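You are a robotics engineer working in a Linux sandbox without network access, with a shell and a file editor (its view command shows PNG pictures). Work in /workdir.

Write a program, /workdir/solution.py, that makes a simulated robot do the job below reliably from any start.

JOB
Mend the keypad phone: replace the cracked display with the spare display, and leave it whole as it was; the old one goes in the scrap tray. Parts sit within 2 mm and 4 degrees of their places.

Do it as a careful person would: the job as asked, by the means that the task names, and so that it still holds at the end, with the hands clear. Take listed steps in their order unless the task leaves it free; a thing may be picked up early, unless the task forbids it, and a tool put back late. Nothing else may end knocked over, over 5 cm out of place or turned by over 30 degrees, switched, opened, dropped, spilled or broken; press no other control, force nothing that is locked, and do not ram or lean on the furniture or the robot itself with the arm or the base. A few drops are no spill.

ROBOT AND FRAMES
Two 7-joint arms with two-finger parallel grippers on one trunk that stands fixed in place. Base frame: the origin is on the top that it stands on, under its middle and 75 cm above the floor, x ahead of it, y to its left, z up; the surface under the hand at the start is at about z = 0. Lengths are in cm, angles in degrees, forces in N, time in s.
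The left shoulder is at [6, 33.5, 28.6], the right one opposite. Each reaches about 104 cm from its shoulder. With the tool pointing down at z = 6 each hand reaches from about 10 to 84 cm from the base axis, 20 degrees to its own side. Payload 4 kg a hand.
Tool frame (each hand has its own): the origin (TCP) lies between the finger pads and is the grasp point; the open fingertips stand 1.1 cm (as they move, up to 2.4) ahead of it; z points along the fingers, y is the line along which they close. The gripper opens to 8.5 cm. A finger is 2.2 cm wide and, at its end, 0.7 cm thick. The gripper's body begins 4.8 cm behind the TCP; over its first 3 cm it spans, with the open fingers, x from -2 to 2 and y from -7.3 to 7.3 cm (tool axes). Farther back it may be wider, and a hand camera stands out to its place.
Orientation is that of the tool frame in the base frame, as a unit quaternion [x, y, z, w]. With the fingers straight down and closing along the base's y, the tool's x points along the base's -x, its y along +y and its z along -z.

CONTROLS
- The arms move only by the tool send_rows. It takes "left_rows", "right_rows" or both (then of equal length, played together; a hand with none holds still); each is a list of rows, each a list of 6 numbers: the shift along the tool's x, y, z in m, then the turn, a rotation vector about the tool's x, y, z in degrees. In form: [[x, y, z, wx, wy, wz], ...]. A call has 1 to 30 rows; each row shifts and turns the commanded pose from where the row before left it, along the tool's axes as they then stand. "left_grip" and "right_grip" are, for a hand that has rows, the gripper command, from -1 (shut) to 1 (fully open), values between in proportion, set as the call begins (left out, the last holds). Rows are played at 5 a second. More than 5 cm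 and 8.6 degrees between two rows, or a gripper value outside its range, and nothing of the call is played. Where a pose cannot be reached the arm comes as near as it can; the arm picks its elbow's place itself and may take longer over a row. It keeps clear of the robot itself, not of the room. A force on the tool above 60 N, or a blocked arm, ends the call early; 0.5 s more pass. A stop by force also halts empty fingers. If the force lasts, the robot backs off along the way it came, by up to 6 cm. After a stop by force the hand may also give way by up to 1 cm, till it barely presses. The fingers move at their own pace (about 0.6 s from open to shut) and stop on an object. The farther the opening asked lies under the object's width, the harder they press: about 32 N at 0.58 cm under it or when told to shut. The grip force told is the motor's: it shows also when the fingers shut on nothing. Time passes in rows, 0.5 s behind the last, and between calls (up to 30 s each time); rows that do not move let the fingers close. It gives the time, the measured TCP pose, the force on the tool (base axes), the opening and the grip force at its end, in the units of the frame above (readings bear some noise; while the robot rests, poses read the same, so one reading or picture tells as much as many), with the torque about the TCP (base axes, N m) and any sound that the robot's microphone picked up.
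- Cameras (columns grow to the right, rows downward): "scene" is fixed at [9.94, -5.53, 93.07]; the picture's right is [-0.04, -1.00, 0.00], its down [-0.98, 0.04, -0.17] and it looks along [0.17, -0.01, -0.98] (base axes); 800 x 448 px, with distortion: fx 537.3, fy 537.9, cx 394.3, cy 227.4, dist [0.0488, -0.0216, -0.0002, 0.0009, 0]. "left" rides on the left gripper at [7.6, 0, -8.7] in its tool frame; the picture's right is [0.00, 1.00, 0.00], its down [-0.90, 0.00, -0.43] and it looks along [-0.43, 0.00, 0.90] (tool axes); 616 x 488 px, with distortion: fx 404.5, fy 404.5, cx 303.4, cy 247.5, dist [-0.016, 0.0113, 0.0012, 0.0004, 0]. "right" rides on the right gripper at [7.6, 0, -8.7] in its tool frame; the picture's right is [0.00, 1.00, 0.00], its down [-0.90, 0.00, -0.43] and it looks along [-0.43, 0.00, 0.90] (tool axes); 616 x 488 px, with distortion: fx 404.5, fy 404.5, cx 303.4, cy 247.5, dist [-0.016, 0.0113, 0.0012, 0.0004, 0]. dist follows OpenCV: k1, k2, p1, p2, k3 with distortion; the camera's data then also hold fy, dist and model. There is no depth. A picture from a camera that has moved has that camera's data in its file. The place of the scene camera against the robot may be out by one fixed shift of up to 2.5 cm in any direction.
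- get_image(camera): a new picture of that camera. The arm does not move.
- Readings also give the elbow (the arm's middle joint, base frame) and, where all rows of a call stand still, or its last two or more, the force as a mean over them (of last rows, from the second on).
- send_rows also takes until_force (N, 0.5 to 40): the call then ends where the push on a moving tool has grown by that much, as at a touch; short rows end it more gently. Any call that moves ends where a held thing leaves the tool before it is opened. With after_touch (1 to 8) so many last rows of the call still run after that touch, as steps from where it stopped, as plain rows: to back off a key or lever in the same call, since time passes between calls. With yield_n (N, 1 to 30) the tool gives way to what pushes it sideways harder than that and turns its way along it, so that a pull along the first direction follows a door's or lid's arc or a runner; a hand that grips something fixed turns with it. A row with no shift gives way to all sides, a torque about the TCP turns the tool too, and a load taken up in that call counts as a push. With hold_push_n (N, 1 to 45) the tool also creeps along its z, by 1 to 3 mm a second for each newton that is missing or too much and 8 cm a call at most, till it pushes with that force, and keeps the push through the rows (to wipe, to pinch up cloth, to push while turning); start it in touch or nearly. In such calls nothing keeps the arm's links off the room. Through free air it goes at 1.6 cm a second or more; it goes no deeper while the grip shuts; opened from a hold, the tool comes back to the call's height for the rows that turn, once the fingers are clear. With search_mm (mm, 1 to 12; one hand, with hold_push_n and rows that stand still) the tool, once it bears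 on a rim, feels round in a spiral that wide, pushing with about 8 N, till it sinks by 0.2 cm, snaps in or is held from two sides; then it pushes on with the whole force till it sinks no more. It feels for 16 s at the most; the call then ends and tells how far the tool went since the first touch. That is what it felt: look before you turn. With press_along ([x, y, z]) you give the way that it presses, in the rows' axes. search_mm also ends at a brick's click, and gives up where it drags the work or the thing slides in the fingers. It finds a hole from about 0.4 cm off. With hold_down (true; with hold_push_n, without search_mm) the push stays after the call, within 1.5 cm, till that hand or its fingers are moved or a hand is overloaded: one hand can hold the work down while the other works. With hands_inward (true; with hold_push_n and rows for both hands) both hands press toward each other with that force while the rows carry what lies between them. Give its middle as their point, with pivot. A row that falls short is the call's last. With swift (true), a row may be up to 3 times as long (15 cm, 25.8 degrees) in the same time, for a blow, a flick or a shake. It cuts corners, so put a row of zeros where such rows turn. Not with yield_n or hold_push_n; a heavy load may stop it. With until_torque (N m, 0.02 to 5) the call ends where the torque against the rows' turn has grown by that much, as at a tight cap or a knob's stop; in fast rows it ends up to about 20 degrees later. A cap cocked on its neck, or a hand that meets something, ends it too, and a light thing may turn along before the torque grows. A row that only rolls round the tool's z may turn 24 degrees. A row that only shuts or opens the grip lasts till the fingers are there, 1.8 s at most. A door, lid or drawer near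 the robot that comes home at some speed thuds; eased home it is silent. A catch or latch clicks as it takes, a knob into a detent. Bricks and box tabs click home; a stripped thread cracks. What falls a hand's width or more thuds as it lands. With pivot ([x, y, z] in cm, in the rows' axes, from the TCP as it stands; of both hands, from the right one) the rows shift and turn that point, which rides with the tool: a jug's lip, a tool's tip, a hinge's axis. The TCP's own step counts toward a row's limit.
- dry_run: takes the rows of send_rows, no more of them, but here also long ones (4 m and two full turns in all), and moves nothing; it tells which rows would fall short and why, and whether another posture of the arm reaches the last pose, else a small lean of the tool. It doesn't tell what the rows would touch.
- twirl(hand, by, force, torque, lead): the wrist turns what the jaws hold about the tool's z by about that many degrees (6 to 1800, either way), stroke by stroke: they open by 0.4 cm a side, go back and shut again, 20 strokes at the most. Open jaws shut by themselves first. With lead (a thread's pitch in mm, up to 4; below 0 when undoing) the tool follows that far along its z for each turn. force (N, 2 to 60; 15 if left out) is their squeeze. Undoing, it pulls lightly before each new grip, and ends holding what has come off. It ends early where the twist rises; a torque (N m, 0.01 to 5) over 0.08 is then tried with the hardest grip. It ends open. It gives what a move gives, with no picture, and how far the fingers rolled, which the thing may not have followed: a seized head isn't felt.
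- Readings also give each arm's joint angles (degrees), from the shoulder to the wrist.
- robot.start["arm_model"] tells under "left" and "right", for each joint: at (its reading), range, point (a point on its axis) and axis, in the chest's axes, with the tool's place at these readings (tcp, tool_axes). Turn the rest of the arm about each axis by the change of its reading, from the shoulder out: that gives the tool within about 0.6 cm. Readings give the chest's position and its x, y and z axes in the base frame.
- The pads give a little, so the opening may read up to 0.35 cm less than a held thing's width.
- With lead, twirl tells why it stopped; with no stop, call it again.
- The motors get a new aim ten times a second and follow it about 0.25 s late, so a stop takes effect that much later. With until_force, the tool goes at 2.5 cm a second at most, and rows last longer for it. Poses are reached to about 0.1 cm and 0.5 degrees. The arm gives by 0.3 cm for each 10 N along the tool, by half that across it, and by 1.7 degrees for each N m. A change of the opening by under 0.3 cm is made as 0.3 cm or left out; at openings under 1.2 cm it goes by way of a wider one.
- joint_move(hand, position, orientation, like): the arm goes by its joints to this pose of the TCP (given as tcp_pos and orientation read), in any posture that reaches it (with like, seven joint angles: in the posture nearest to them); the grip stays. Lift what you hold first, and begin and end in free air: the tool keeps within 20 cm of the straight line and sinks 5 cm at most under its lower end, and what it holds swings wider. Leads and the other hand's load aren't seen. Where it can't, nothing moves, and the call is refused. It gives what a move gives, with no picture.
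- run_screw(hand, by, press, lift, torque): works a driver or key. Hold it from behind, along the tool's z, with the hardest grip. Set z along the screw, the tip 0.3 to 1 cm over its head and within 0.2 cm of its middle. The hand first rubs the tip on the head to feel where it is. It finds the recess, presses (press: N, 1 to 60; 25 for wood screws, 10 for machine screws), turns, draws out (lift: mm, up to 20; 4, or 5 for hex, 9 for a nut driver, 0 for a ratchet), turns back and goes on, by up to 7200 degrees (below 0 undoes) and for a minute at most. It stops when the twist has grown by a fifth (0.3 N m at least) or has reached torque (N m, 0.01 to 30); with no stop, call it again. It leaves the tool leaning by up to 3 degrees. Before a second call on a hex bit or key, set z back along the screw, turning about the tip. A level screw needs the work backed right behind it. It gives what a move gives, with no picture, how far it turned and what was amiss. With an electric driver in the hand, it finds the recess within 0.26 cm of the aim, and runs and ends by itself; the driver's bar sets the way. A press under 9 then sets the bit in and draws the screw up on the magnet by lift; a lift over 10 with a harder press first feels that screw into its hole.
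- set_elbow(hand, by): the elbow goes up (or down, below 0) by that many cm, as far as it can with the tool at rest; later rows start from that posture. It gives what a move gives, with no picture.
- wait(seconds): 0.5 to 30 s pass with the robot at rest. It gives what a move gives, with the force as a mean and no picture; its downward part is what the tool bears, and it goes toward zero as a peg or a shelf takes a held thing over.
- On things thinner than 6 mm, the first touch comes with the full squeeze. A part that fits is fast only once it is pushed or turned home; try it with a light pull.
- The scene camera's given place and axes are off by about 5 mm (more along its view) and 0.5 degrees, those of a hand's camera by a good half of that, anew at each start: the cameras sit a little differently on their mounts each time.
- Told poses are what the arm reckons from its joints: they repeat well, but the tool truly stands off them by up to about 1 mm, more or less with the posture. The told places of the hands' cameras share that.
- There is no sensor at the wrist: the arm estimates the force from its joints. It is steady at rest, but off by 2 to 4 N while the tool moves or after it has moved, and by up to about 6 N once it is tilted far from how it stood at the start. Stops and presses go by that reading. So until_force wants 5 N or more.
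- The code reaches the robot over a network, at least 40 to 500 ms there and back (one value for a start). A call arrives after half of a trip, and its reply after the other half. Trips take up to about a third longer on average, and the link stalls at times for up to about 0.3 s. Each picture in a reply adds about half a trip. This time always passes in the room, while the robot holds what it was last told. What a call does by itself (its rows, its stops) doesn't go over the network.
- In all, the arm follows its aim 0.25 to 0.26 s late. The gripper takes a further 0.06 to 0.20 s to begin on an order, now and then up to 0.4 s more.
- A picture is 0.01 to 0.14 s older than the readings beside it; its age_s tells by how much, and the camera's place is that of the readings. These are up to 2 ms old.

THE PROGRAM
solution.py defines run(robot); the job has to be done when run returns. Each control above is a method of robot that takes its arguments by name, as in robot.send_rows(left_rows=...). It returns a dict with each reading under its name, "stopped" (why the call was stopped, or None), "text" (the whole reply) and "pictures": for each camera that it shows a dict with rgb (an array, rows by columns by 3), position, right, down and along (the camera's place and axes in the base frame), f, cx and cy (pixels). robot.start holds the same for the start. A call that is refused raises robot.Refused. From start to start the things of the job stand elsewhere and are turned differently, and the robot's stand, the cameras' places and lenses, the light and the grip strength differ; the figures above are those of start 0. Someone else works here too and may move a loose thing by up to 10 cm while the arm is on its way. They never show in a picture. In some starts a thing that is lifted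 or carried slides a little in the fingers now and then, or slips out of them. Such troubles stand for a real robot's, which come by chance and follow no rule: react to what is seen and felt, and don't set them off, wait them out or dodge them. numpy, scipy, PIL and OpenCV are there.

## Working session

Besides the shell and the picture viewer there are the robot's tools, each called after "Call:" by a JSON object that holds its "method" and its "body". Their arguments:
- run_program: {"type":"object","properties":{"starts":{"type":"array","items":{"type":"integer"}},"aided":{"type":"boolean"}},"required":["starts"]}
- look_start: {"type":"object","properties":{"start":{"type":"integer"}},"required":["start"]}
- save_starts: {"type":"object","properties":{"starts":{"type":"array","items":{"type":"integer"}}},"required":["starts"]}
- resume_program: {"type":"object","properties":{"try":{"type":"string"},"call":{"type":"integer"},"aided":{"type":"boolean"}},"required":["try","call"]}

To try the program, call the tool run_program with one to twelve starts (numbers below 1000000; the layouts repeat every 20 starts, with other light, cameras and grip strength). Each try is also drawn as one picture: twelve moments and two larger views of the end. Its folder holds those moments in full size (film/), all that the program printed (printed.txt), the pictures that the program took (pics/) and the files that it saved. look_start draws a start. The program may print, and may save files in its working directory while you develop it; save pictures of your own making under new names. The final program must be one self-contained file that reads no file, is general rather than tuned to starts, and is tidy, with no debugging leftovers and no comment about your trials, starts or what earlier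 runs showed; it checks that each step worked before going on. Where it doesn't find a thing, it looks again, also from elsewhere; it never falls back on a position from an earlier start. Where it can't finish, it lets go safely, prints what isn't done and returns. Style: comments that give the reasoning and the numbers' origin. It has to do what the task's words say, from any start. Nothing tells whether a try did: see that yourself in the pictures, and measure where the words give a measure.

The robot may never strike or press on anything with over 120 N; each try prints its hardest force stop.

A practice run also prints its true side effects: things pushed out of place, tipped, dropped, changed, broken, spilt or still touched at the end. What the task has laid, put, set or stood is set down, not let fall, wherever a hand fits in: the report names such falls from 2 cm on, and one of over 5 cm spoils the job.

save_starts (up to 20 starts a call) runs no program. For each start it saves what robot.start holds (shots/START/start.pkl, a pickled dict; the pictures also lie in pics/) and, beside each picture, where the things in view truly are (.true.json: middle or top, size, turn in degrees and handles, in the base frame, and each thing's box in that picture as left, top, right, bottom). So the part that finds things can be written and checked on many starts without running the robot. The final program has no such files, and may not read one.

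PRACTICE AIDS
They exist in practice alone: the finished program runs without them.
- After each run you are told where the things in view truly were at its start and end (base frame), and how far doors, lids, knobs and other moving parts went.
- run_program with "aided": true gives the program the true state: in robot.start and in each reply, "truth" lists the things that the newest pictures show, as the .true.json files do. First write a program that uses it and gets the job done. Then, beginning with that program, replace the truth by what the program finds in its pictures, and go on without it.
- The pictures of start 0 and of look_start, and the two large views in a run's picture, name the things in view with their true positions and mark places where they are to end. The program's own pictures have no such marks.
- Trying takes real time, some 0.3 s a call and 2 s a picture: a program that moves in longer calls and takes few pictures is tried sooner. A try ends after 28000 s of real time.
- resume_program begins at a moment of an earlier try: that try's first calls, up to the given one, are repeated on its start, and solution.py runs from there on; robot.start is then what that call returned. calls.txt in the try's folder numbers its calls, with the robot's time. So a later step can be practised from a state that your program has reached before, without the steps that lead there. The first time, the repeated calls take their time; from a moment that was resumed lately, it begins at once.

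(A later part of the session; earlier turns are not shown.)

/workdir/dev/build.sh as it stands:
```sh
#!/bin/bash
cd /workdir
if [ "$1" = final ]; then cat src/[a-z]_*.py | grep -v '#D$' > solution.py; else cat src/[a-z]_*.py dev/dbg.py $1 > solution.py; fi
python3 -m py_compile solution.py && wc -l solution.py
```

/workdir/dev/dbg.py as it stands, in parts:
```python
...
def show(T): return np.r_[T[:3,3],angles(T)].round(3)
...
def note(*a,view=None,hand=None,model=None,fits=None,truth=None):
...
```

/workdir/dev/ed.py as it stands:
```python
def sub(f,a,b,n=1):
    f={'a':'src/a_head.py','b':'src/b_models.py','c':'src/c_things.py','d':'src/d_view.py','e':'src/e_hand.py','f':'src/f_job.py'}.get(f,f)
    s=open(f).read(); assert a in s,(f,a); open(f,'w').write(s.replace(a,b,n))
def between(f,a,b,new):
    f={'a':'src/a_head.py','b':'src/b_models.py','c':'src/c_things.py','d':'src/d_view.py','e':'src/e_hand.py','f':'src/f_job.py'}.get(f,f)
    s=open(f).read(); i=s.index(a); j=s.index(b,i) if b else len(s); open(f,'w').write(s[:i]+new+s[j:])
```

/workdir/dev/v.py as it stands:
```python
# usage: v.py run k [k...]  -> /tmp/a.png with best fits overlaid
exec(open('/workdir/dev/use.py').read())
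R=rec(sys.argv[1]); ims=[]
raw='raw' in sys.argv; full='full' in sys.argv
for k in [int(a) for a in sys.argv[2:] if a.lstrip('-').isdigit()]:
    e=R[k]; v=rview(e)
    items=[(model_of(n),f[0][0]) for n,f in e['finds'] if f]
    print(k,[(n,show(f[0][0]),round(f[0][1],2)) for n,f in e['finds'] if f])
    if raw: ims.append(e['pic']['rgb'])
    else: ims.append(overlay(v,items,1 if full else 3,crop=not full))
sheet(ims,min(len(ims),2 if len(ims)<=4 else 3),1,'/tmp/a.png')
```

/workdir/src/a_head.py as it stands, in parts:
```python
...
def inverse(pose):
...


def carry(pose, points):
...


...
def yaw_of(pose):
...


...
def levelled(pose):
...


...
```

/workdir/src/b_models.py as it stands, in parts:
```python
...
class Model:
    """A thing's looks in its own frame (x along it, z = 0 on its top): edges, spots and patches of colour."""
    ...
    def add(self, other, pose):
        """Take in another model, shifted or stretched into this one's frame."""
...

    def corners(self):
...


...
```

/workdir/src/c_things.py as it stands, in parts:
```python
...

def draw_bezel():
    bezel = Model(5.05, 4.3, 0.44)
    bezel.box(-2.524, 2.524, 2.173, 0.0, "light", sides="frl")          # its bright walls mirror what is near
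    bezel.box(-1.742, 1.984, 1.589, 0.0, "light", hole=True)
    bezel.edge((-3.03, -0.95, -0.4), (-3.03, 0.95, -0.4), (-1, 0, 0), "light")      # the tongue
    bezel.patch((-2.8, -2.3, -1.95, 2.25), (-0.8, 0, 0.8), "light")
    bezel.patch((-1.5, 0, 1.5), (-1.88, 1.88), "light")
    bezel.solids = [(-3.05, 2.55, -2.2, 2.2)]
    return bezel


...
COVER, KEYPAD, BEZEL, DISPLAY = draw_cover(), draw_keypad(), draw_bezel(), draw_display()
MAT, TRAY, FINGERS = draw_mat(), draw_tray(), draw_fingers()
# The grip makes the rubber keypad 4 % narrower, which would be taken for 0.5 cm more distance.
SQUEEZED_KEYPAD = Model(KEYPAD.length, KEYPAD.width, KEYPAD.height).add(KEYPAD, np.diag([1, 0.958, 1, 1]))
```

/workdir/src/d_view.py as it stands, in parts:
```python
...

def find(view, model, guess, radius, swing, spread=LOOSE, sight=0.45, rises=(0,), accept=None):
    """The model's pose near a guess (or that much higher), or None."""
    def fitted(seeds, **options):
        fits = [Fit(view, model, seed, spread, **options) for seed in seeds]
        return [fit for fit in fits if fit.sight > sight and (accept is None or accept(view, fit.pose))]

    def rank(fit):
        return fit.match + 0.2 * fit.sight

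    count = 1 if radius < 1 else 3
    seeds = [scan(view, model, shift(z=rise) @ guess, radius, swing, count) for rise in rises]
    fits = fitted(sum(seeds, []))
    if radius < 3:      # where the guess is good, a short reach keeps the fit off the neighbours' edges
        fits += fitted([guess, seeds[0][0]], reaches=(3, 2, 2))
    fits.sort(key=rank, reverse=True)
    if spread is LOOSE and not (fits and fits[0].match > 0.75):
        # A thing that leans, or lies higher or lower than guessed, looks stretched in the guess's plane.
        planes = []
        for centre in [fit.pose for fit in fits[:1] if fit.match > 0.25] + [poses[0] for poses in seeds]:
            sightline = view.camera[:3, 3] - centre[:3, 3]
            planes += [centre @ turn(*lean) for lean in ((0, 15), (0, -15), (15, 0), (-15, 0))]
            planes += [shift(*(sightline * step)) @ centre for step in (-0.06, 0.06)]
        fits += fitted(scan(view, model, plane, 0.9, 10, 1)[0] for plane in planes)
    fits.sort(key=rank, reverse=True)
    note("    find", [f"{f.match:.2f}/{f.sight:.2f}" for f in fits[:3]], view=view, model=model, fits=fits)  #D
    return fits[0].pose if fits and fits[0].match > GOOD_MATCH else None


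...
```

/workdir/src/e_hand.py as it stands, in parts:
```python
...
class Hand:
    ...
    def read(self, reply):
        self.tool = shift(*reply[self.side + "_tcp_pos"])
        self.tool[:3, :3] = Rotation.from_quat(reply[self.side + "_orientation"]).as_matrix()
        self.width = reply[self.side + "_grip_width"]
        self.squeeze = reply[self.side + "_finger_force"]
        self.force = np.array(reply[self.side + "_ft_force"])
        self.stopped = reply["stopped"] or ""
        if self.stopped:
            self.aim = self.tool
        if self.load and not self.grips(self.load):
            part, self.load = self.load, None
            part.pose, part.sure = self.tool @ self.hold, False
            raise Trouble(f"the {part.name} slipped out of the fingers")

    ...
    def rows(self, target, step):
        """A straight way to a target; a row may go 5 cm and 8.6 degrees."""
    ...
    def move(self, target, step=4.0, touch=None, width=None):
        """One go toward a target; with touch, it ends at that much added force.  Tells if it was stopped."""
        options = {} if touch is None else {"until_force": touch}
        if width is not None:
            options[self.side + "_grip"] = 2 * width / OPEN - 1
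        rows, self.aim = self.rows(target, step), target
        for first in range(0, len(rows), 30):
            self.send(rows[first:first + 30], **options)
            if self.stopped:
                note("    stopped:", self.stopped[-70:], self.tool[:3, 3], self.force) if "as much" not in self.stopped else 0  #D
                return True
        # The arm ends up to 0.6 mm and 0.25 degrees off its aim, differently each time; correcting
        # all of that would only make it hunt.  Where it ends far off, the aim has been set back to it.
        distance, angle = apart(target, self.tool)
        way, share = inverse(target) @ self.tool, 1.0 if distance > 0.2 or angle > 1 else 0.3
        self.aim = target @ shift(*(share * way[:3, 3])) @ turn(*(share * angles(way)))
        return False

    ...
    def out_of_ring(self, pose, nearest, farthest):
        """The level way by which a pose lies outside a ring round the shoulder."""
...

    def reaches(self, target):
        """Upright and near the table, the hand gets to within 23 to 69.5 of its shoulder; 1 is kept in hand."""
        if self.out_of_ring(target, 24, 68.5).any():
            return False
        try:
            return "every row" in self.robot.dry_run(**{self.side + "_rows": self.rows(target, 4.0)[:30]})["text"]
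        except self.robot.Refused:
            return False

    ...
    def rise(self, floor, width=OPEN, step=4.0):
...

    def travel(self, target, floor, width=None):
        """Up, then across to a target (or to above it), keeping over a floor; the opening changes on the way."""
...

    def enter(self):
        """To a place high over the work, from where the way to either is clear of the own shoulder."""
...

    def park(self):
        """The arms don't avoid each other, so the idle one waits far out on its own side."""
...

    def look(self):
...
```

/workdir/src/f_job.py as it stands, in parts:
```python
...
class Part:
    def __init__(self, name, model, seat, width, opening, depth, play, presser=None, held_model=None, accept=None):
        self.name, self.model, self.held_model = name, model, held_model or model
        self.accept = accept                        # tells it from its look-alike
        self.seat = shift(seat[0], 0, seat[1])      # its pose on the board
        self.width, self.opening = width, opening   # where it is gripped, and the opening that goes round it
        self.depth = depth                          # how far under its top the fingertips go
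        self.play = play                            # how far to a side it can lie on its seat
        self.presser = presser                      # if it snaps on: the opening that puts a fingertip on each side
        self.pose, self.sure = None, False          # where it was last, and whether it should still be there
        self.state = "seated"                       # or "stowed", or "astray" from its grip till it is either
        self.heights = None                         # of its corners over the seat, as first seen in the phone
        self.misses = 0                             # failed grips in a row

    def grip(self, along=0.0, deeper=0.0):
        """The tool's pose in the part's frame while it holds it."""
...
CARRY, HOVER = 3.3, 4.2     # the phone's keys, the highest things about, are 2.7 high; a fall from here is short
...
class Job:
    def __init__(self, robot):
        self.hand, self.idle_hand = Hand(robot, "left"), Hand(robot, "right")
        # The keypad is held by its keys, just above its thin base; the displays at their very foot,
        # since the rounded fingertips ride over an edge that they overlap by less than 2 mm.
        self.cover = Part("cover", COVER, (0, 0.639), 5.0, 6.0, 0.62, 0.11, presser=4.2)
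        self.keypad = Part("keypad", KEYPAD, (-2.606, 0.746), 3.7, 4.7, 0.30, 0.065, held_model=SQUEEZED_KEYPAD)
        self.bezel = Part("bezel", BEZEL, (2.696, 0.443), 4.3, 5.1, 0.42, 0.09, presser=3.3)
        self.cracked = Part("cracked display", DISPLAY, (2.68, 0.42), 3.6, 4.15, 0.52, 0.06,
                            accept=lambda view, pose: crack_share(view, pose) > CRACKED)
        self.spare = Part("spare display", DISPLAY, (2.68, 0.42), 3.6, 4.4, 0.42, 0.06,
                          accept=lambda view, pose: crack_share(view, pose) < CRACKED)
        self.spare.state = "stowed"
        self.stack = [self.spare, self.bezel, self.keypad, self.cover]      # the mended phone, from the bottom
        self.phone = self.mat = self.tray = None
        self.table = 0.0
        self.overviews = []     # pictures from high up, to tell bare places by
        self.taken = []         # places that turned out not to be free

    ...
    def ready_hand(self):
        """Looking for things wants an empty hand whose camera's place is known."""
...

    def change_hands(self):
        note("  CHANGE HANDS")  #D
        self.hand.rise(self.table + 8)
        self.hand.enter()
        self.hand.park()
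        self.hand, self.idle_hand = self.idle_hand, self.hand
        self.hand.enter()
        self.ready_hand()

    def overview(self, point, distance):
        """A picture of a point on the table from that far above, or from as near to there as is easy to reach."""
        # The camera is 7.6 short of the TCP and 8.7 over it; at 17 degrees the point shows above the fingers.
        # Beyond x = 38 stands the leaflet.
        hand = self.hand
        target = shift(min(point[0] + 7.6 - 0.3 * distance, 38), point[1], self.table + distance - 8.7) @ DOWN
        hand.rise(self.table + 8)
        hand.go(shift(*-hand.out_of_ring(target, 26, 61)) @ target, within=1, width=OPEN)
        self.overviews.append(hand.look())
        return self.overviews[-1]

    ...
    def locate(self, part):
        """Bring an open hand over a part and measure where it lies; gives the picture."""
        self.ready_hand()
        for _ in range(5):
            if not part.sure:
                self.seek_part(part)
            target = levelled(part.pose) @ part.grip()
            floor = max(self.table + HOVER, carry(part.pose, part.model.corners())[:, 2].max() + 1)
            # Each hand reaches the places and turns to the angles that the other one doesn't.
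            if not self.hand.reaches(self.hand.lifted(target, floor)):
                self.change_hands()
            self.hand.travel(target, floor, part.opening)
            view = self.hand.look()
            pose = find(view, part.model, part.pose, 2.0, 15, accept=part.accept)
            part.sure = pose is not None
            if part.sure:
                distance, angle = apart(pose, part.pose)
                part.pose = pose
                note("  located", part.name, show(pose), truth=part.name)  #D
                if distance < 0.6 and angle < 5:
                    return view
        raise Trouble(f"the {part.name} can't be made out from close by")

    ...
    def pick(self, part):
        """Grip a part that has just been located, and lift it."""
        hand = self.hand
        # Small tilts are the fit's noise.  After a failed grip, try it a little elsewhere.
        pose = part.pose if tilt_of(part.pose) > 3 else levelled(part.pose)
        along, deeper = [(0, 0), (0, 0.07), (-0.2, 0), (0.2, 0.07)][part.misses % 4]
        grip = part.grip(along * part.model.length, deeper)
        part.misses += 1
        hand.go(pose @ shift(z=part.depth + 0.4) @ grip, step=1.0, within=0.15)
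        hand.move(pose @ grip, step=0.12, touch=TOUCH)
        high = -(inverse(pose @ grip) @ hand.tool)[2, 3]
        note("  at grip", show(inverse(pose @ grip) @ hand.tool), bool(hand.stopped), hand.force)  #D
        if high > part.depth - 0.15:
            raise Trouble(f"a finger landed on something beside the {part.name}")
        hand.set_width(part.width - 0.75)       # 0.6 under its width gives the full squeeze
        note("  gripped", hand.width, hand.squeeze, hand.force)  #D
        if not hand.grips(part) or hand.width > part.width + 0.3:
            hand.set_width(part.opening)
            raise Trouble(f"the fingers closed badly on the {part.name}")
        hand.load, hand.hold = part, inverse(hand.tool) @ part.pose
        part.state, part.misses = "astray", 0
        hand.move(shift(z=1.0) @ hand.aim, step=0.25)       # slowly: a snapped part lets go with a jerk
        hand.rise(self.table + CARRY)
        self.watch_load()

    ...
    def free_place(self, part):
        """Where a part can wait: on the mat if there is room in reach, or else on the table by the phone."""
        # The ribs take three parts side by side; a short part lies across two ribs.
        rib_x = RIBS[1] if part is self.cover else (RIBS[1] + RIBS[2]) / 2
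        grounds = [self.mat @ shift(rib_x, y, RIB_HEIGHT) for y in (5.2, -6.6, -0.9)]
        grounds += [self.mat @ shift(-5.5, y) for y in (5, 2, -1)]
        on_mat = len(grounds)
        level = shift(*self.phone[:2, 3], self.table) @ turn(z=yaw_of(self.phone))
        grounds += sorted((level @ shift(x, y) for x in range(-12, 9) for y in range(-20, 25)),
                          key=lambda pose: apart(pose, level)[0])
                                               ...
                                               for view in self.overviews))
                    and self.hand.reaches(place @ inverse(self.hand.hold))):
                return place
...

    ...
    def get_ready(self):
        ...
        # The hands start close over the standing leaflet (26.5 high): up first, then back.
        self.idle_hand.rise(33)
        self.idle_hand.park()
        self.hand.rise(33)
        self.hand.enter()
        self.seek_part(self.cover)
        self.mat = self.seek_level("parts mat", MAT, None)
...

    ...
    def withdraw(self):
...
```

```bash
cd /workdir && python3 - <<'E'
exec(open('dev/ed.py').read())
between('c','# The grip makes the rubber keypad',None,'\n\n')
sub('c','def draw_bezel():','''def draw_squeezed_keypad(squeeze):
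    """A grip of 23 N makes the rubber 3.5 % narrower, one of 39 N 4.9 %; each % looks like 1 mm more distance."""
    return Model(KEYPAD.length, KEYPAD.width, KEYPAD.height).add(KEYPAD, np.diag([1, 0.984 - 0.00085 * squeeze, 1, 1]))


def draw_bezel():''')
sub('f',', held_model=None, accept=None):',', accept=None):')
sub('f','''        self.name, self.model, self.held_model = name, model, held_model or model
''','''        self.name, self.model = name, model
        self.held_model = model                     # its looks in the grip
''')
sub('f','3.7, 4.7, 0.30, 0.065, held_model=SQUEEZED_KEYPAD)','3.7, 4.7, 0.36, 0.065)')
sub('f','''        part.state, part.misses = "astray", 0
''','''        part.state, part.misses = "astray", 0
        if part is self.keypad:
            part.held_model = draw_squeezed_keypad(hand.squeeze)
''')
sub('f','''        self.hand, self.idle_hand = Hand(robot, "left"), Hand(robot, "right")
''','''        self.left, self.right = Hand(robot, "left"), Hand(robot, "right")
        self.hand = self.left       # the one at work
''')
between('f','    def change_hands(self):','    def overview(','''    def choose_hand(self, pose):
        """The left hand does all that it can, so that one camera sees a part before and after.  The right
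        one takes over close to the left shoulder, far from it, and past the left wrist's stop at -50 degrees."""
        hand = self.left if self.left.in_ring(pose) and yaw_of(pose) > -50 else self.right
        if hand is not self.hand:
            note("  CHANGE HANDS")  #D
            self.withdraw()
            self.hand.park()
            self.hand = hand
            hand.enter()
            self.ready_hand()

''')
between('f','            target = levelled(part.pose) @ part.grip()','            view = self.hand.look()','''            self.choose_hand(part.pose)
            top = carry(part.pose, part.model.corners())[:, 2].max()
            self.hand.travel(levelled(part.pose) @ part.grip(), max(self.table + HOVER, top + 1), part.opening)
''')
sub('f','''        self.idle_hand.rise(33)
        self.idle_hand.park()
        self.hand.rise(33)
        self.hand.enter()
''','''        self.right.rise(33)
        self.right.park()
        self.left.rise(33)
        self.left.enter()
''')
sub('f','and self.hand.reaches(place @ inverse(self.hand.hold))):','and self.hand.in_ring(place) and self.hand.reaches(place @ inverse(self.hand.hold))):')
between('e','    def reaches(self','        try:\n            return "every','''    def in_ring(self, pose):
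        """Upright and near the table, the hand gets to within 23 to 69.5 of its shoulder; 1 is kept in hand."""
        return not self.out_of_ring(pose, 24, 68.5).any()

    def reaches(self, target):
''')
sub('e','''        rows, self.aim = self.rows(target, step), target
''','''        dbg = show(inverse(self.aim) @ target)  #D
        rows, self.aim = self.rows(target, step), target
''')
sub('e','''            if self.stopped:
                note("    stopped:"''','''            note("      mv", dbg, "err", show(inverse(target) @ self.tool), self.force, "STOP" * bool(self.stopped))  #D
            if self.stopped:
                note("    stopped:"''')
E
dev/build.sh
```

```text
1149 solution.py
```

Call:
{"method": "run_program", "body": {"starts": [8,10,15,11,24,27], "aided": true}}

```text
start 8: the program ran to its end; ended at 234 s after 209 calls; force stops 0; side effects: none; picture: runs/024_start8/film.png
truly, at the start (base frame, cm): spare display middle [11.8, 9.7, 1.3], turned -101.0 degrees; keypad middle [21.2, -5.0, 2.3], turned -90.0 degrees; display bezel middle [26.3, -5.0, 2.2], turned -90.0 degrees; phone cover middle [23.8, -5.0, 2.2], turned -90.0 degrees; cracked display middle [26.5, -5.0, 2.2], turned -90.0 degrees; scrap top [28.4, -26.2, 0.4], turned -70.0 degrees; leaflet middle [52.8, 0.1, 13.3], turned -90.0 degrees; scrap tray middle [28.4, -26.2, 1.1], turned -70.0 degrees; keypad phone middle [23.8, -5.0, 1.5], turned -90.0 degrees; parts mat middle [18.1, 13.1, 0.6], turned -101.0 degrees
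truly, at the end (base frame, cm): spare display middle [26.5, -5.0, 2.2], turned -90.0 degrees; keypad middle [21.2, -5.0, 2.3], turned -90.0 degrees; display bezel middle [26.2, -5.0, 2.2], turned -90.0 degrees; phone cover middle [23.8, -5.0, 2.2], turned -90.0 degrees; cracked display middle [28.6, -26.3, 0.6], turned -124.0 degrees; scrap top [28.4, -26.2, 0.4], turned -70.0 degrees; parts mat middle [18.1, 13.1, 0.6], turned -101.0 degrees; keypad phone middle [23.8, -5.0, 1.5], turned -90.0 degrees; leaflet middle [52.8, 0.1, 13.3], turned -90.0 degrees
fit the spare display: the spare display is not down on its seat
The phone is whole again with the spare display, and the cracked one is in the scrap tray.
END calls 209 pictures 62 t 234.2

start 10: the program ran to its end; ended at 239 s after 198 calls; force stops 0; side effects: none; picture: runs/024_start10/film.png
truly, at the start (base frame, cm): spare display middle [19.6, 14.8, 1.3], turned -121.0 degrees; keypad middle [26.2, -5.0, 2.3], turned -90.0 degrees; display bezel middle [31.3, -5.0, 2.2], turned -90.0 degrees; phone cover middle [28.8, -5.0, 2.2], turned -90.0 degrees; cracked display middle [31.5, -5.0, 2.2], turned -90.0 degrees; scrap top [34.1, -21.2, 0.4], turned -109.0 degrees; leaflet middle [57.2, -12.4, 13.3], turned -94.0 degrees; scrap tray middle [34.1, -21.2, 1.1], turned -109.0 degrees; parts mat middle [26.6, 15.8, 0.6], turned -121.0 degrees; keypad phone middle [28.8, -5.0, 1.5], turned -90.0 degrees; shield can middle [44.5, 47.2, 1.2], turned -90.0 degrees
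truly, at the end (base frame, cm): spare display middle [19.6, 14.8, 1.3], turned -121.0 degrees; keypad middle [27.2, 7.8, 1.4], turned -121.0 degrees; display bezel middle [29.9, 12.9, 1.2], turned -121.0 degrees; phone cover middle [32.2, 18.8, 1.4], turned -121.0 degrees; cracked display middle [31.7, -11.0, 0.2], turned -90.0 degrees; scrap top [34.1, -21.6, 0.4], turned -108.0 degrees; parts mat middle [26.6, 15.8, 0.6], turned -121.0 degrees; keypad phone middle [28.8, -5.0, 1.5], turned -90.0 degrees; leaflet middle [57.2, -12.4, 13.3], turned -94.0 degrees; scrap tray middle [34.1, -21.6, 1.1], turned -108.0 degrees
put the cracked display in the scrap tray: the cracked display slipped out of the fingers
put the cracked display in the scrap tray: the fingers closed badly on the cracked display
put the cracked display in the scrap tray: a finger landed on something beside the cracked display
put the cracked display in the scrap tray: the fingers closed badly on the cracked display
put the cracked display in the scrap tray: a finger landed on something beside the cracked display
put the cracked display in the scrap tray: the fingers closed badly on the cracked display
put the cracked display in the scrap tray: the fingers closed badly on the cracked display
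put the cracked display in the scrap tray: the fingers closed badly on the cracked display
put the cracked display in the scrap tray: the fingers closed badly on the cracked display
Not done: put the cracked display in the scrap tray; fit the spare display; fit the bezel; fit the keypad; fit the cover
END calls 198 pictures 59 t 239.0

start 15: the program ran to its end; ended at 279 s after 235 calls; force stops 0; side effects: none; picture: runs/024_start15/film.png
truly, at the start (base frame, cm): spare display middle [25.1, 12.0, 1.3], turned -95.0 degrees; keypad middle [26.2, -5.0, 2.3], turned -90.0 degrees; display bezel middle [31.3, -5.0, 2.2], turned -90.0 degrees; phone cover middle [28.8, -5.0, 2.2], turned -90.0 degrees; cracked display middle [31.5, -5.0, 2.2], turned -90.0 degrees; scrap top [35.6, -27.4, 0.4], turned -114.0 degrees; parts mat middle [31.0, 16.0, 0.6], turned -95.0 degrees; scrap tray middle [35.6, -27.4, 1.1], turned -114.0 degrees; keypad phone middle [28.8, -5.0, 1.5], turned -90.0 degrees; leaflet middle [57.2, -15.4, 13.3], turned -85.0 degrees; shield can middle [44.5, 47.2, 1.2], turned -90.0 degrees
truly, at the end (base frame, cm): spare display middle [31.5, -5.0, 2.2], turned -90.0 degrees; keypad middle [26.2, -5.0, 2.3], turned -90.0 degrees; display bezel middle [31.2, -5.0, 2.2], turned -90.0 degrees; phone cover middle [28.8, -5.0, 2.2], turned -90.0 degrees; cracked display middle [35.8, -27.5, 0.6], turned -121.0 degrees; scrap top [35.6, -27.4, 0.4], turned -114.0 degrees; parts mat middle [31.0, 16.0, 0.6], turned -95.0 degrees; keypad phone middle [28.8, -5.0, 1.5], turned -90.0 degrees; leaflet middle [57.2, -15.4, 13.3], turned -85.0 degrees
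fit the keypad: the keypad is not down on its seat
fit the keypad: the keypad is not down on its seat
The phone is whole again with the spare display, and the cracked one is in the scrap tray.
END calls 235 pictures 69 t 279.1

start 11: the program ran to its end; ended at 319 s after 193 calls; force stops 0; side effects: none; picture: runs/024_start11/film.png
truly, at the start (base frame, cm): spare display middle [17.6, 5.0, 1.3], turned -103.0 degrees; keypad middle [21.2, -10.0, 2.3], turned -90.0 degrees; display bezel middle [26.3, -10.0, 2.2], turned -90.0 degrees; phone cover middle [23.8, -10.0, 2.2], turned -90.0 degrees; cracked display middle [26.5, -10.0, 2.2], turned -90.0 degrees; scrap top [27.2, -23.9, 0.4], turned -115.0 degrees; leaflet middle [51.9, -1.1, 13.3], turned -91.0 degrees; scrap tray middle [27.2, -23.9, 1.1], turned -115.0 degrees; parts mat middle [23.9, 8.2, 0.6], turned -103.0 degrees
truly, at the end (base frame, cm): spare display middle [26.5, -10.0, 2.2], turned -90.0 degrees; keypad middle [21.3, -10.0, 2.3], turned -90.0 degrees; display bezel middle [26.3, -10.0, 2.2], turned -90.0 degrees; phone cover middle [23.8, -10.0, 2.2], turned -90.0 degrees; cracked display middle [27.3, -24.0, 0.6], turned -125.0 degrees; scrap top [27.2, -23.9, 0.4], turned -115.0 degrees; parts mat middle [23.9, 8.2, 0.6], turned -103.0 degrees; leaflet middle [51.9, -1.1, 13.3], turned -91.0 degrees; keypad phone middle [23.8, -10.0, 1.5], turned -90.0 degrees; shield can middle [39.5, 42.2, 1.2], turned -90.0 degrees; scrap tray middle [27.2, -23.9, 1.1], turned -115.0 degrees
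take off the keypad: the keypad slipped out of the fingers
The phone is whole again with the spare display, and the cracked one is in the scrap tray.
END calls 193 pictures 55 t 319.2

start 24: the program ran to its end; ended at 237 s after 173 calls; force stops 0; side effects: none; picture: runs/024_start24/film.png
truly, at the start (base frame, cm): spare display middle [19.0, 9.1, 1.3], turned -90.0 degrees; keypad middle [26.2, -5.0, 2.3], turned -90.0 degrees; display bezel middle [31.3, -5.0, 2.2], turned -90.0 degrees; phone cover middle [28.8, -5.0, 2.2], turned -90.0 degrees; cracked display middle [31.5, -5.0, 2.2], turned -90.0 degrees; scrap top [21.2, -19.0, 0.4], turned -103.0 degrees; leaflet middle [57.6, 1.8, 13.3], turned -90.0 degrees; parts mat middle [24.5, 13.6, 0.6], turned -90.0 degrees; keypad phone middle [28.8, -5.0, 1.5], turned -90.0 degrees; scrap tray middle [21.2, -19.0, 1.1], turned -103.0 degrees; shield can middle [44.5, 47.2, 1.2], turned -90.0 degrees
truly, at the end (base frame, cm): spare display middle [19.0, 9.1, 1.3], turned -90.0 degrees; keypad middle [26.2, -5.0, 2.3], turned -90.0 degrees; display bezel middle [31.3, -5.0, 2.2], turned -90.0 degrees; phone cover middle [28.8, -5.0, 2.2], turned -90.0 degrees; cracked display middle [31.5, -5.0, 2.2], turned -90.0 degrees; scrap top [21.2, -19.0, 0.4], turned -103.0 degrees; parts mat middle [24.5, 13.6, 0.6], turned -90.0 degrees; keypad phone middle [28.8, -5.0, 1.5], turned -90.0 degrees; leaflet middle [57.6, 1.8, 13.3], turned -90.0 degrees; scrap tray middle [21.2, -19.0, 1.1], turned -103.0 degrees
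find the phone, the mat and the tray: the fingers can't be made out
find the phone, the mat and the tray: the fingers can't be made out
find the phone, the mat and the tray: the fingers can't be made out
find the phone, the mat and the tray: the fingers can't be made out
find the phone, the mat and the tray: the fingers can't be made out
find the phone, the mat and the tray: the fingers can't be made out
find the phone, the mat and the tray: the fingers can't be made out
find the phone, the mat and the tray: the fingers can't be made out
find the phone, the mat and the tray: the fingers can't be made out
Not done: find the phone, the mat and the tray; take off the cover; take off the keypad; take off the bezel; put the cracked display in the scrap tray; fit the spare display; fit the bezel; fit the keypad; fit the cover
END calls 173 pictures 72 t 237.4

start 27: the program ran to its end; ended at 262 s after 201 calls; force stops 0; side effects: none; picture: runs/024_start27/film.png
truly, at the start (base frame, cm): spare display middle [25.3, 6.3, 1.3], turned -92.0 degrees; keypad middle [26.2, -5.0, 2.3], turned -90.0 degrees; display bezel middle [31.3, -5.0, 2.2], turned -90.0 degrees; phone cover middle [28.8, -5.0, 2.2], turned -90.0 degrees; cracked display middle [31.5, -5.0, 2.2], turned -90.0 degrees; scrap top [21.5, -19.6, 0.4], turned -55.0 degrees; parts mat middle [30.9, 10.7, 0.6], turned -92.0 degrees; leaflet middle [56.7, -7.2, 13.3], turned -84.0 degrees; keypad phone middle [28.8, -5.0, 1.5], turned -90.0 degrees
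truly, at the end (base frame, cm): spare display middle [31.5, -5.1, 2.2], turned -90.0 degrees; keypad middle [26.2, -5.1, 2.4], turned -90.0 degrees; display bezel middle [31.2, -5.1, 2.2], turned -90.0 degrees; phone cover middle [28.8, -5.1, 2.2], turned -90.0 degrees; cracked display middle [21.5, -19.7, 0.6], turned -127.0 degrees; scrap top [21.5, -19.6, 0.4], turned -55.0 degrees; parts mat middle [30.9, 10.7, 0.6], turned -92.0 degrees; keypad phone middle [28.8, -5.1, 1.6], turned -90.0 degrees; leaflet middle [56.7, -7.2, 13.3], turned -84.0 degrees; scrap tray middle [21.5, -19.6, 1.1], turned -55.0 degrees
fit the keypad: the keypad is not down on its seat
The phone is whole again with the spare display, and the cracked one is in the scrap tray.
END calls 201 pictures 59 t 262.3
```

```bash
cd /workdir; grep calibrate runs/024_start24/log.txt | head -10; grep -h calibrate runs/02[34]_start{19,2,10,8,15,11,27}/log.txt 2>/dev/null; awk '/STEP put the cracked/{p=1} p' runs/024_start10/log.txt | grep -v -E "^    #|mv" | cut -c1-150 | head -70; cat dev/g6.py
```

```text
  calibrate [ 0.42   0.374 -0.553  0.019 -0.001 -0.001] 0.33
  calibrate [ 0.424  0.378 -0.553  0.021 -0.002 -0.001] 0.37
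  calibrate [ 0.419  0.375 -0.547  0.02  -0.003 -0.001] 0.3
  calibrate [ 0.424  0.377 -0.566  0.021 -0.001 -0.005] 0.35
  calibrate [ 0.422  0.376 -0.553  0.018 -0.001 -0.001] 0.37
  calibrate [ 0.424  0.376 -0.554  0.03  -0.002 -0.013] 0.74
  calibrate [ 0.42   0.373 -0.546  0.02  -0.002 -0.001] 0.34
  calibrate [ 0.416  0.378 -0.535  0.004 -0.001  0.001] 0.31
  calibrate [ 0.419  0.375 -0.552  0.019 -0.    -0.001] 0.3
  calibrate [ 0.422  0.377 -0.548  0.019 -0.001 -0.001] 0.29
  calibrate [-0.052 -0.244 -0.176  0.008 -0.    -0.013] 0.6
  calibrate [-0.055 -0.239 -0.176  0.006  0.002 -0.017] 0.68
  calibrate [ 0.153  0.001 -0.012  0.053 -0.001 -0.033] 0.6
  calibrate [ 0.155  0.003 -0.012  0.052 -0.001 -0.034] 0.77
  calibrate [ 0.265 -0.057 -0.308 -0.001 -0.007  0.001] 0.72
  calibrate [ 0.267 -0.055 -0.314 -0.006 -0.007  0.001] 0.8
  calibrate [ 0.612  0.039 -0.245  0.023  0.007 -0.018] 0.85
  calibrate [ 0.613  0.039 -0.246  0.016  0.004 -0.016] 0.89
  calibrate [ 0.264 -0.056 -0.306 -0.002 -0.007  0.002] 0.72
  calibrate [ 0.266 -0.055 -0.311 -0.007 -0.007  0.003] 0.82
  calibrate [-0.264 -0.13  -0.254  0.017 -0.003 -0.011] 0.74
  calibrate [-0.262 -0.127 -0.254  0.019 -0.002 -0.013] 0.75
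  calibrate [-0.266 -0.129 -0.251  0.017 -0.002 -0.011] 0.73
  calibrate [-0.261 -0.126 -0.255  0.016 -0.002 -0.01 ] 0.76
  calibrate [-0.214 -0.229  0.464 -0.011 -0.002  0.009] 0.75
  calibrate [-0.215 -0.226  0.461 -0.012 -0.002  0.011] 0.8
  calibrate [ 0.481  0.42  -0.543 -0.035  0.     0.021] 0.76
  calibrate [ 0.484  0.424 -0.543 -0.045  0.001  0.027] 0.72
  calibrate [ 0.538  0.042 -0.144  0.037 -0.    -0.038] 0.62
  calibrate [ 0.541  0.044 -0.144  0.03   0.002 -0.032] 0.7
STEP put the cracked display in the scrap tray [call 81 t 93.4]
  located cracked display [31.547 -5.009  2.301  0.032 -0.299 -0.108] TRUE [31.5, -5.0, 2.2] 0 t0
  on phone [-0.     0.003 -0.027 -0.044 -0.21  -0.017] phone [28.868 -5.007  1.904  0.076 -0.089 -0.091]
  first heights [-0.034 -0.037 -0.018 -0.021]
  at grip [ 0.057  0.028 -0.099 -0.115 -0.229  0.351] False [-0.5  2.3  0.1]
  gripped 3.58 23.6 [1.2 0.6 2.1]
  hold [-0.093 -0.003 -0.21   0.315 -0.327  0.097] 3.58 TRUE [31.4, -5.0, 3.6] 0 t0
>> put the cracked display in the scrap tray: the cracked display slipped out of the fingers [#26 c95]
STEP put the cracked display in the scrap tray [call 95 t 110.7]
  located cracked display [ 31.75  -10.822   0.843  17.259  -0.211   0.15 ] TRUE [31.7, -10.8, 0.7] 0 t17
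  at grip [-0.007 -0.045 -0.305  0.35   0.09   0.048] False [-0.9  0.9  3.1]
  gripped 2.85 1.0 [ 0.2 -1.6  8.5]
>> put the cracked display in the scrap tray: the fingers closed badly on the cracked display [#30 c108]
STEP put the cracked display in the scrap tray [call 108 t 127.1]
  located cracked display [ 31.779 -10.924   0.811  16.98   -0.202   0.178] TRUE [31.7, -10.9, 0.7] 0 t17
  at grip [-0.017 -0.133 -0.39   0.542  0.078  0.074] False [-1.7 -0.3  6.1]
>> put the cracked display in the scrap tray: a finger landed on something beside the cracked display [#34 c119]
STEP take off the bezel [call 119 t 140.0]
STEP put the cracked display in the scrap tray [call 119 t 140.0]
  located cracked display [ 31.773 -10.929   0.827  16.815  -0.155   0.131] TRUE [31.7, -10.9, 0.7] 0 t17
  at grip [-0.002 -0.06  -0.314  0.264 -0.092  0.118] False [-1.9  0.9  3.1]
  gripped 2.72 2.9 [-0.5 -0.2  6.7]
>> put the cracked display in the scrap tray: the fingers closed badly on the cracked display [#38 c133]
STEP put the cracked display in the scrap tray [call 133 t 157.6]
  located cracked display [ 31.775 -10.981   0.784  16.414  -0.22   -0.051] TRUE [31.7, -10.9, 0.7] 0 t16
  at grip [-0.073 -0.019 -0.426 -0.025  0.127 -0.149] True [-0.7  2.7 -0.1]
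>> put the cracked display in the scrap tray: a finger landed on something beside the cracked display [#42 c144]
STEP put the cracked display in the scrap tray [call 144 t 171.8]
  located cracked display [ 31.822 -10.978   0.84   16.664  -0.185   0.174] TRUE [31.7, -10.9, 0.7] 0 t16
  at grip [ 0.036 -0.035 -0.288  0.453 -0.035 -0.062] False [-1.2 -0.9  4.1]
  gripped 3.01 3.6 [-0.3 -6.   1. ]
>> put the cracked display in the scrap tray: the fingers closed badly on the cracked display [#46 c157]
STEP take off the bezel [call 157 t 188.3]
STEP put the cracked display in the scrap tray [call 157 t 188.3]
  located cracked display [ 31.213 -10.859   1.416   0.127   7.111   0.046] TRUE [31.7, -11.0, 0.2] 0 t0
  at grip [ 0.013 -0.017 -0.208 -0.005 -0.23   0.275] False [-0.6  1.3  4.5]
  gripped 2.91 1.7 [-1.2  3.   6.7]
>> put the cracked display in the scrap tray: the fingers closed badly on the cracked display [#50 c170]
STEP put the cracked display in the scrap tray [call 170 t 205.8]
  located cracked display [ 31.234 -10.871   1.426   0.121   6.915  -0.096] TRUE [31.7, -11.0, 0.2] 0 t0
  at grip [ 0.008  0.003 -0.01  -0.331  0.195 -0.116] False [0.2 1.2 0.5]
  gripped 2.91 0.6 [0.  1.7 1.7]
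>> put the cracked display in the scrap tray: the fingers closed badly on the cracked display [#54 c183]
STEP put the cracked display in the scrap tray [call 183 t 221.2]
  located cracked display [ 31.251 -10.902   1.459   0.073   7.127  -0.017] TRUE [31.7, -11.0, 0.2] 0 t0
  at grip [-0.036  0.005 -0.281 -0.263 -0.131 -0.148] False [0.2 2.5 4. ]
  gripped 2.94 2.5 [0.6 4.7 7.3]
>> put the cracked display in the scrap tray: the fingers closed badly on the cracked display [#58 c196]
>> Not done: put the cracked display in the scrap tray; fit the spare display; fit the bezel; fit the keypad; fit the cover [#58 c198]
exec(open('/workdir/dev/use.py').read())
ims=[]
for r in sys.argv[1:]:
    e=rec(r)[1]; v=View(e['pic'],e['camera'])
    f=Fit(v,FINGERS,e['tool'],(0.5,0.5,0.5,0.1,0.1,0.1),(24,16,10,6,4,3,2)); print(f.match,show(inverse(e['tool'])@f.pose))
    ims.append(overlay(v,[(FINGERS,f.pose)],2,pad=15))
sheet(ims,1,1,'/tmp/a.png')
```

```bash
cd /workdir && python3 dev/v.py 024_start10 28 29 30 42 48 50 raw; cp /tmp/a.png /tmp/b.png; python3 dev/g6.py 024_start24 024_start15 023_start19
```

```text
28 [('TRAY', array([ 34.184, -21.175,   2.012,   0.136,   0.021, -19.32 ]), np.float64(0.98))]
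29 [('DISPLAY', array([ 31.777, -10.816,   0.777,  16.805,  -0.562,  -0.037]), np.float64(0.96))]
30 [('DISPLAY', array([ 31.75 , -10.822,   0.843,  17.259,  -0.211,   0.15 ]), np.float64(0.95))]
42 [('DISPLAY', array([ 31.775, -10.981,   0.784,  16.414,  -0.22 ,  -0.051]), np.float64(0.96))]
48 [('TRAY', array([ 34.263, -21.575,   1.977,   0.117,   0.168, -17.572]), np.float64(0.98))]
50 [('DISPLAY', array([ 31.213, -10.859,   1.416,   0.127,   7.111,   0.046]), np.float64(0.93))]
0.3664354000772749 [ 0.424  0.378 -0.553  0.021 -0.002 -0.001]
0.7985863739793951 [-0.215 -0.226  0.461 -0.012 -0.002  0.011]
0.6764128719057355 [-0.055 -0.239 -0.176  0.006  0.002 -0.017]
```

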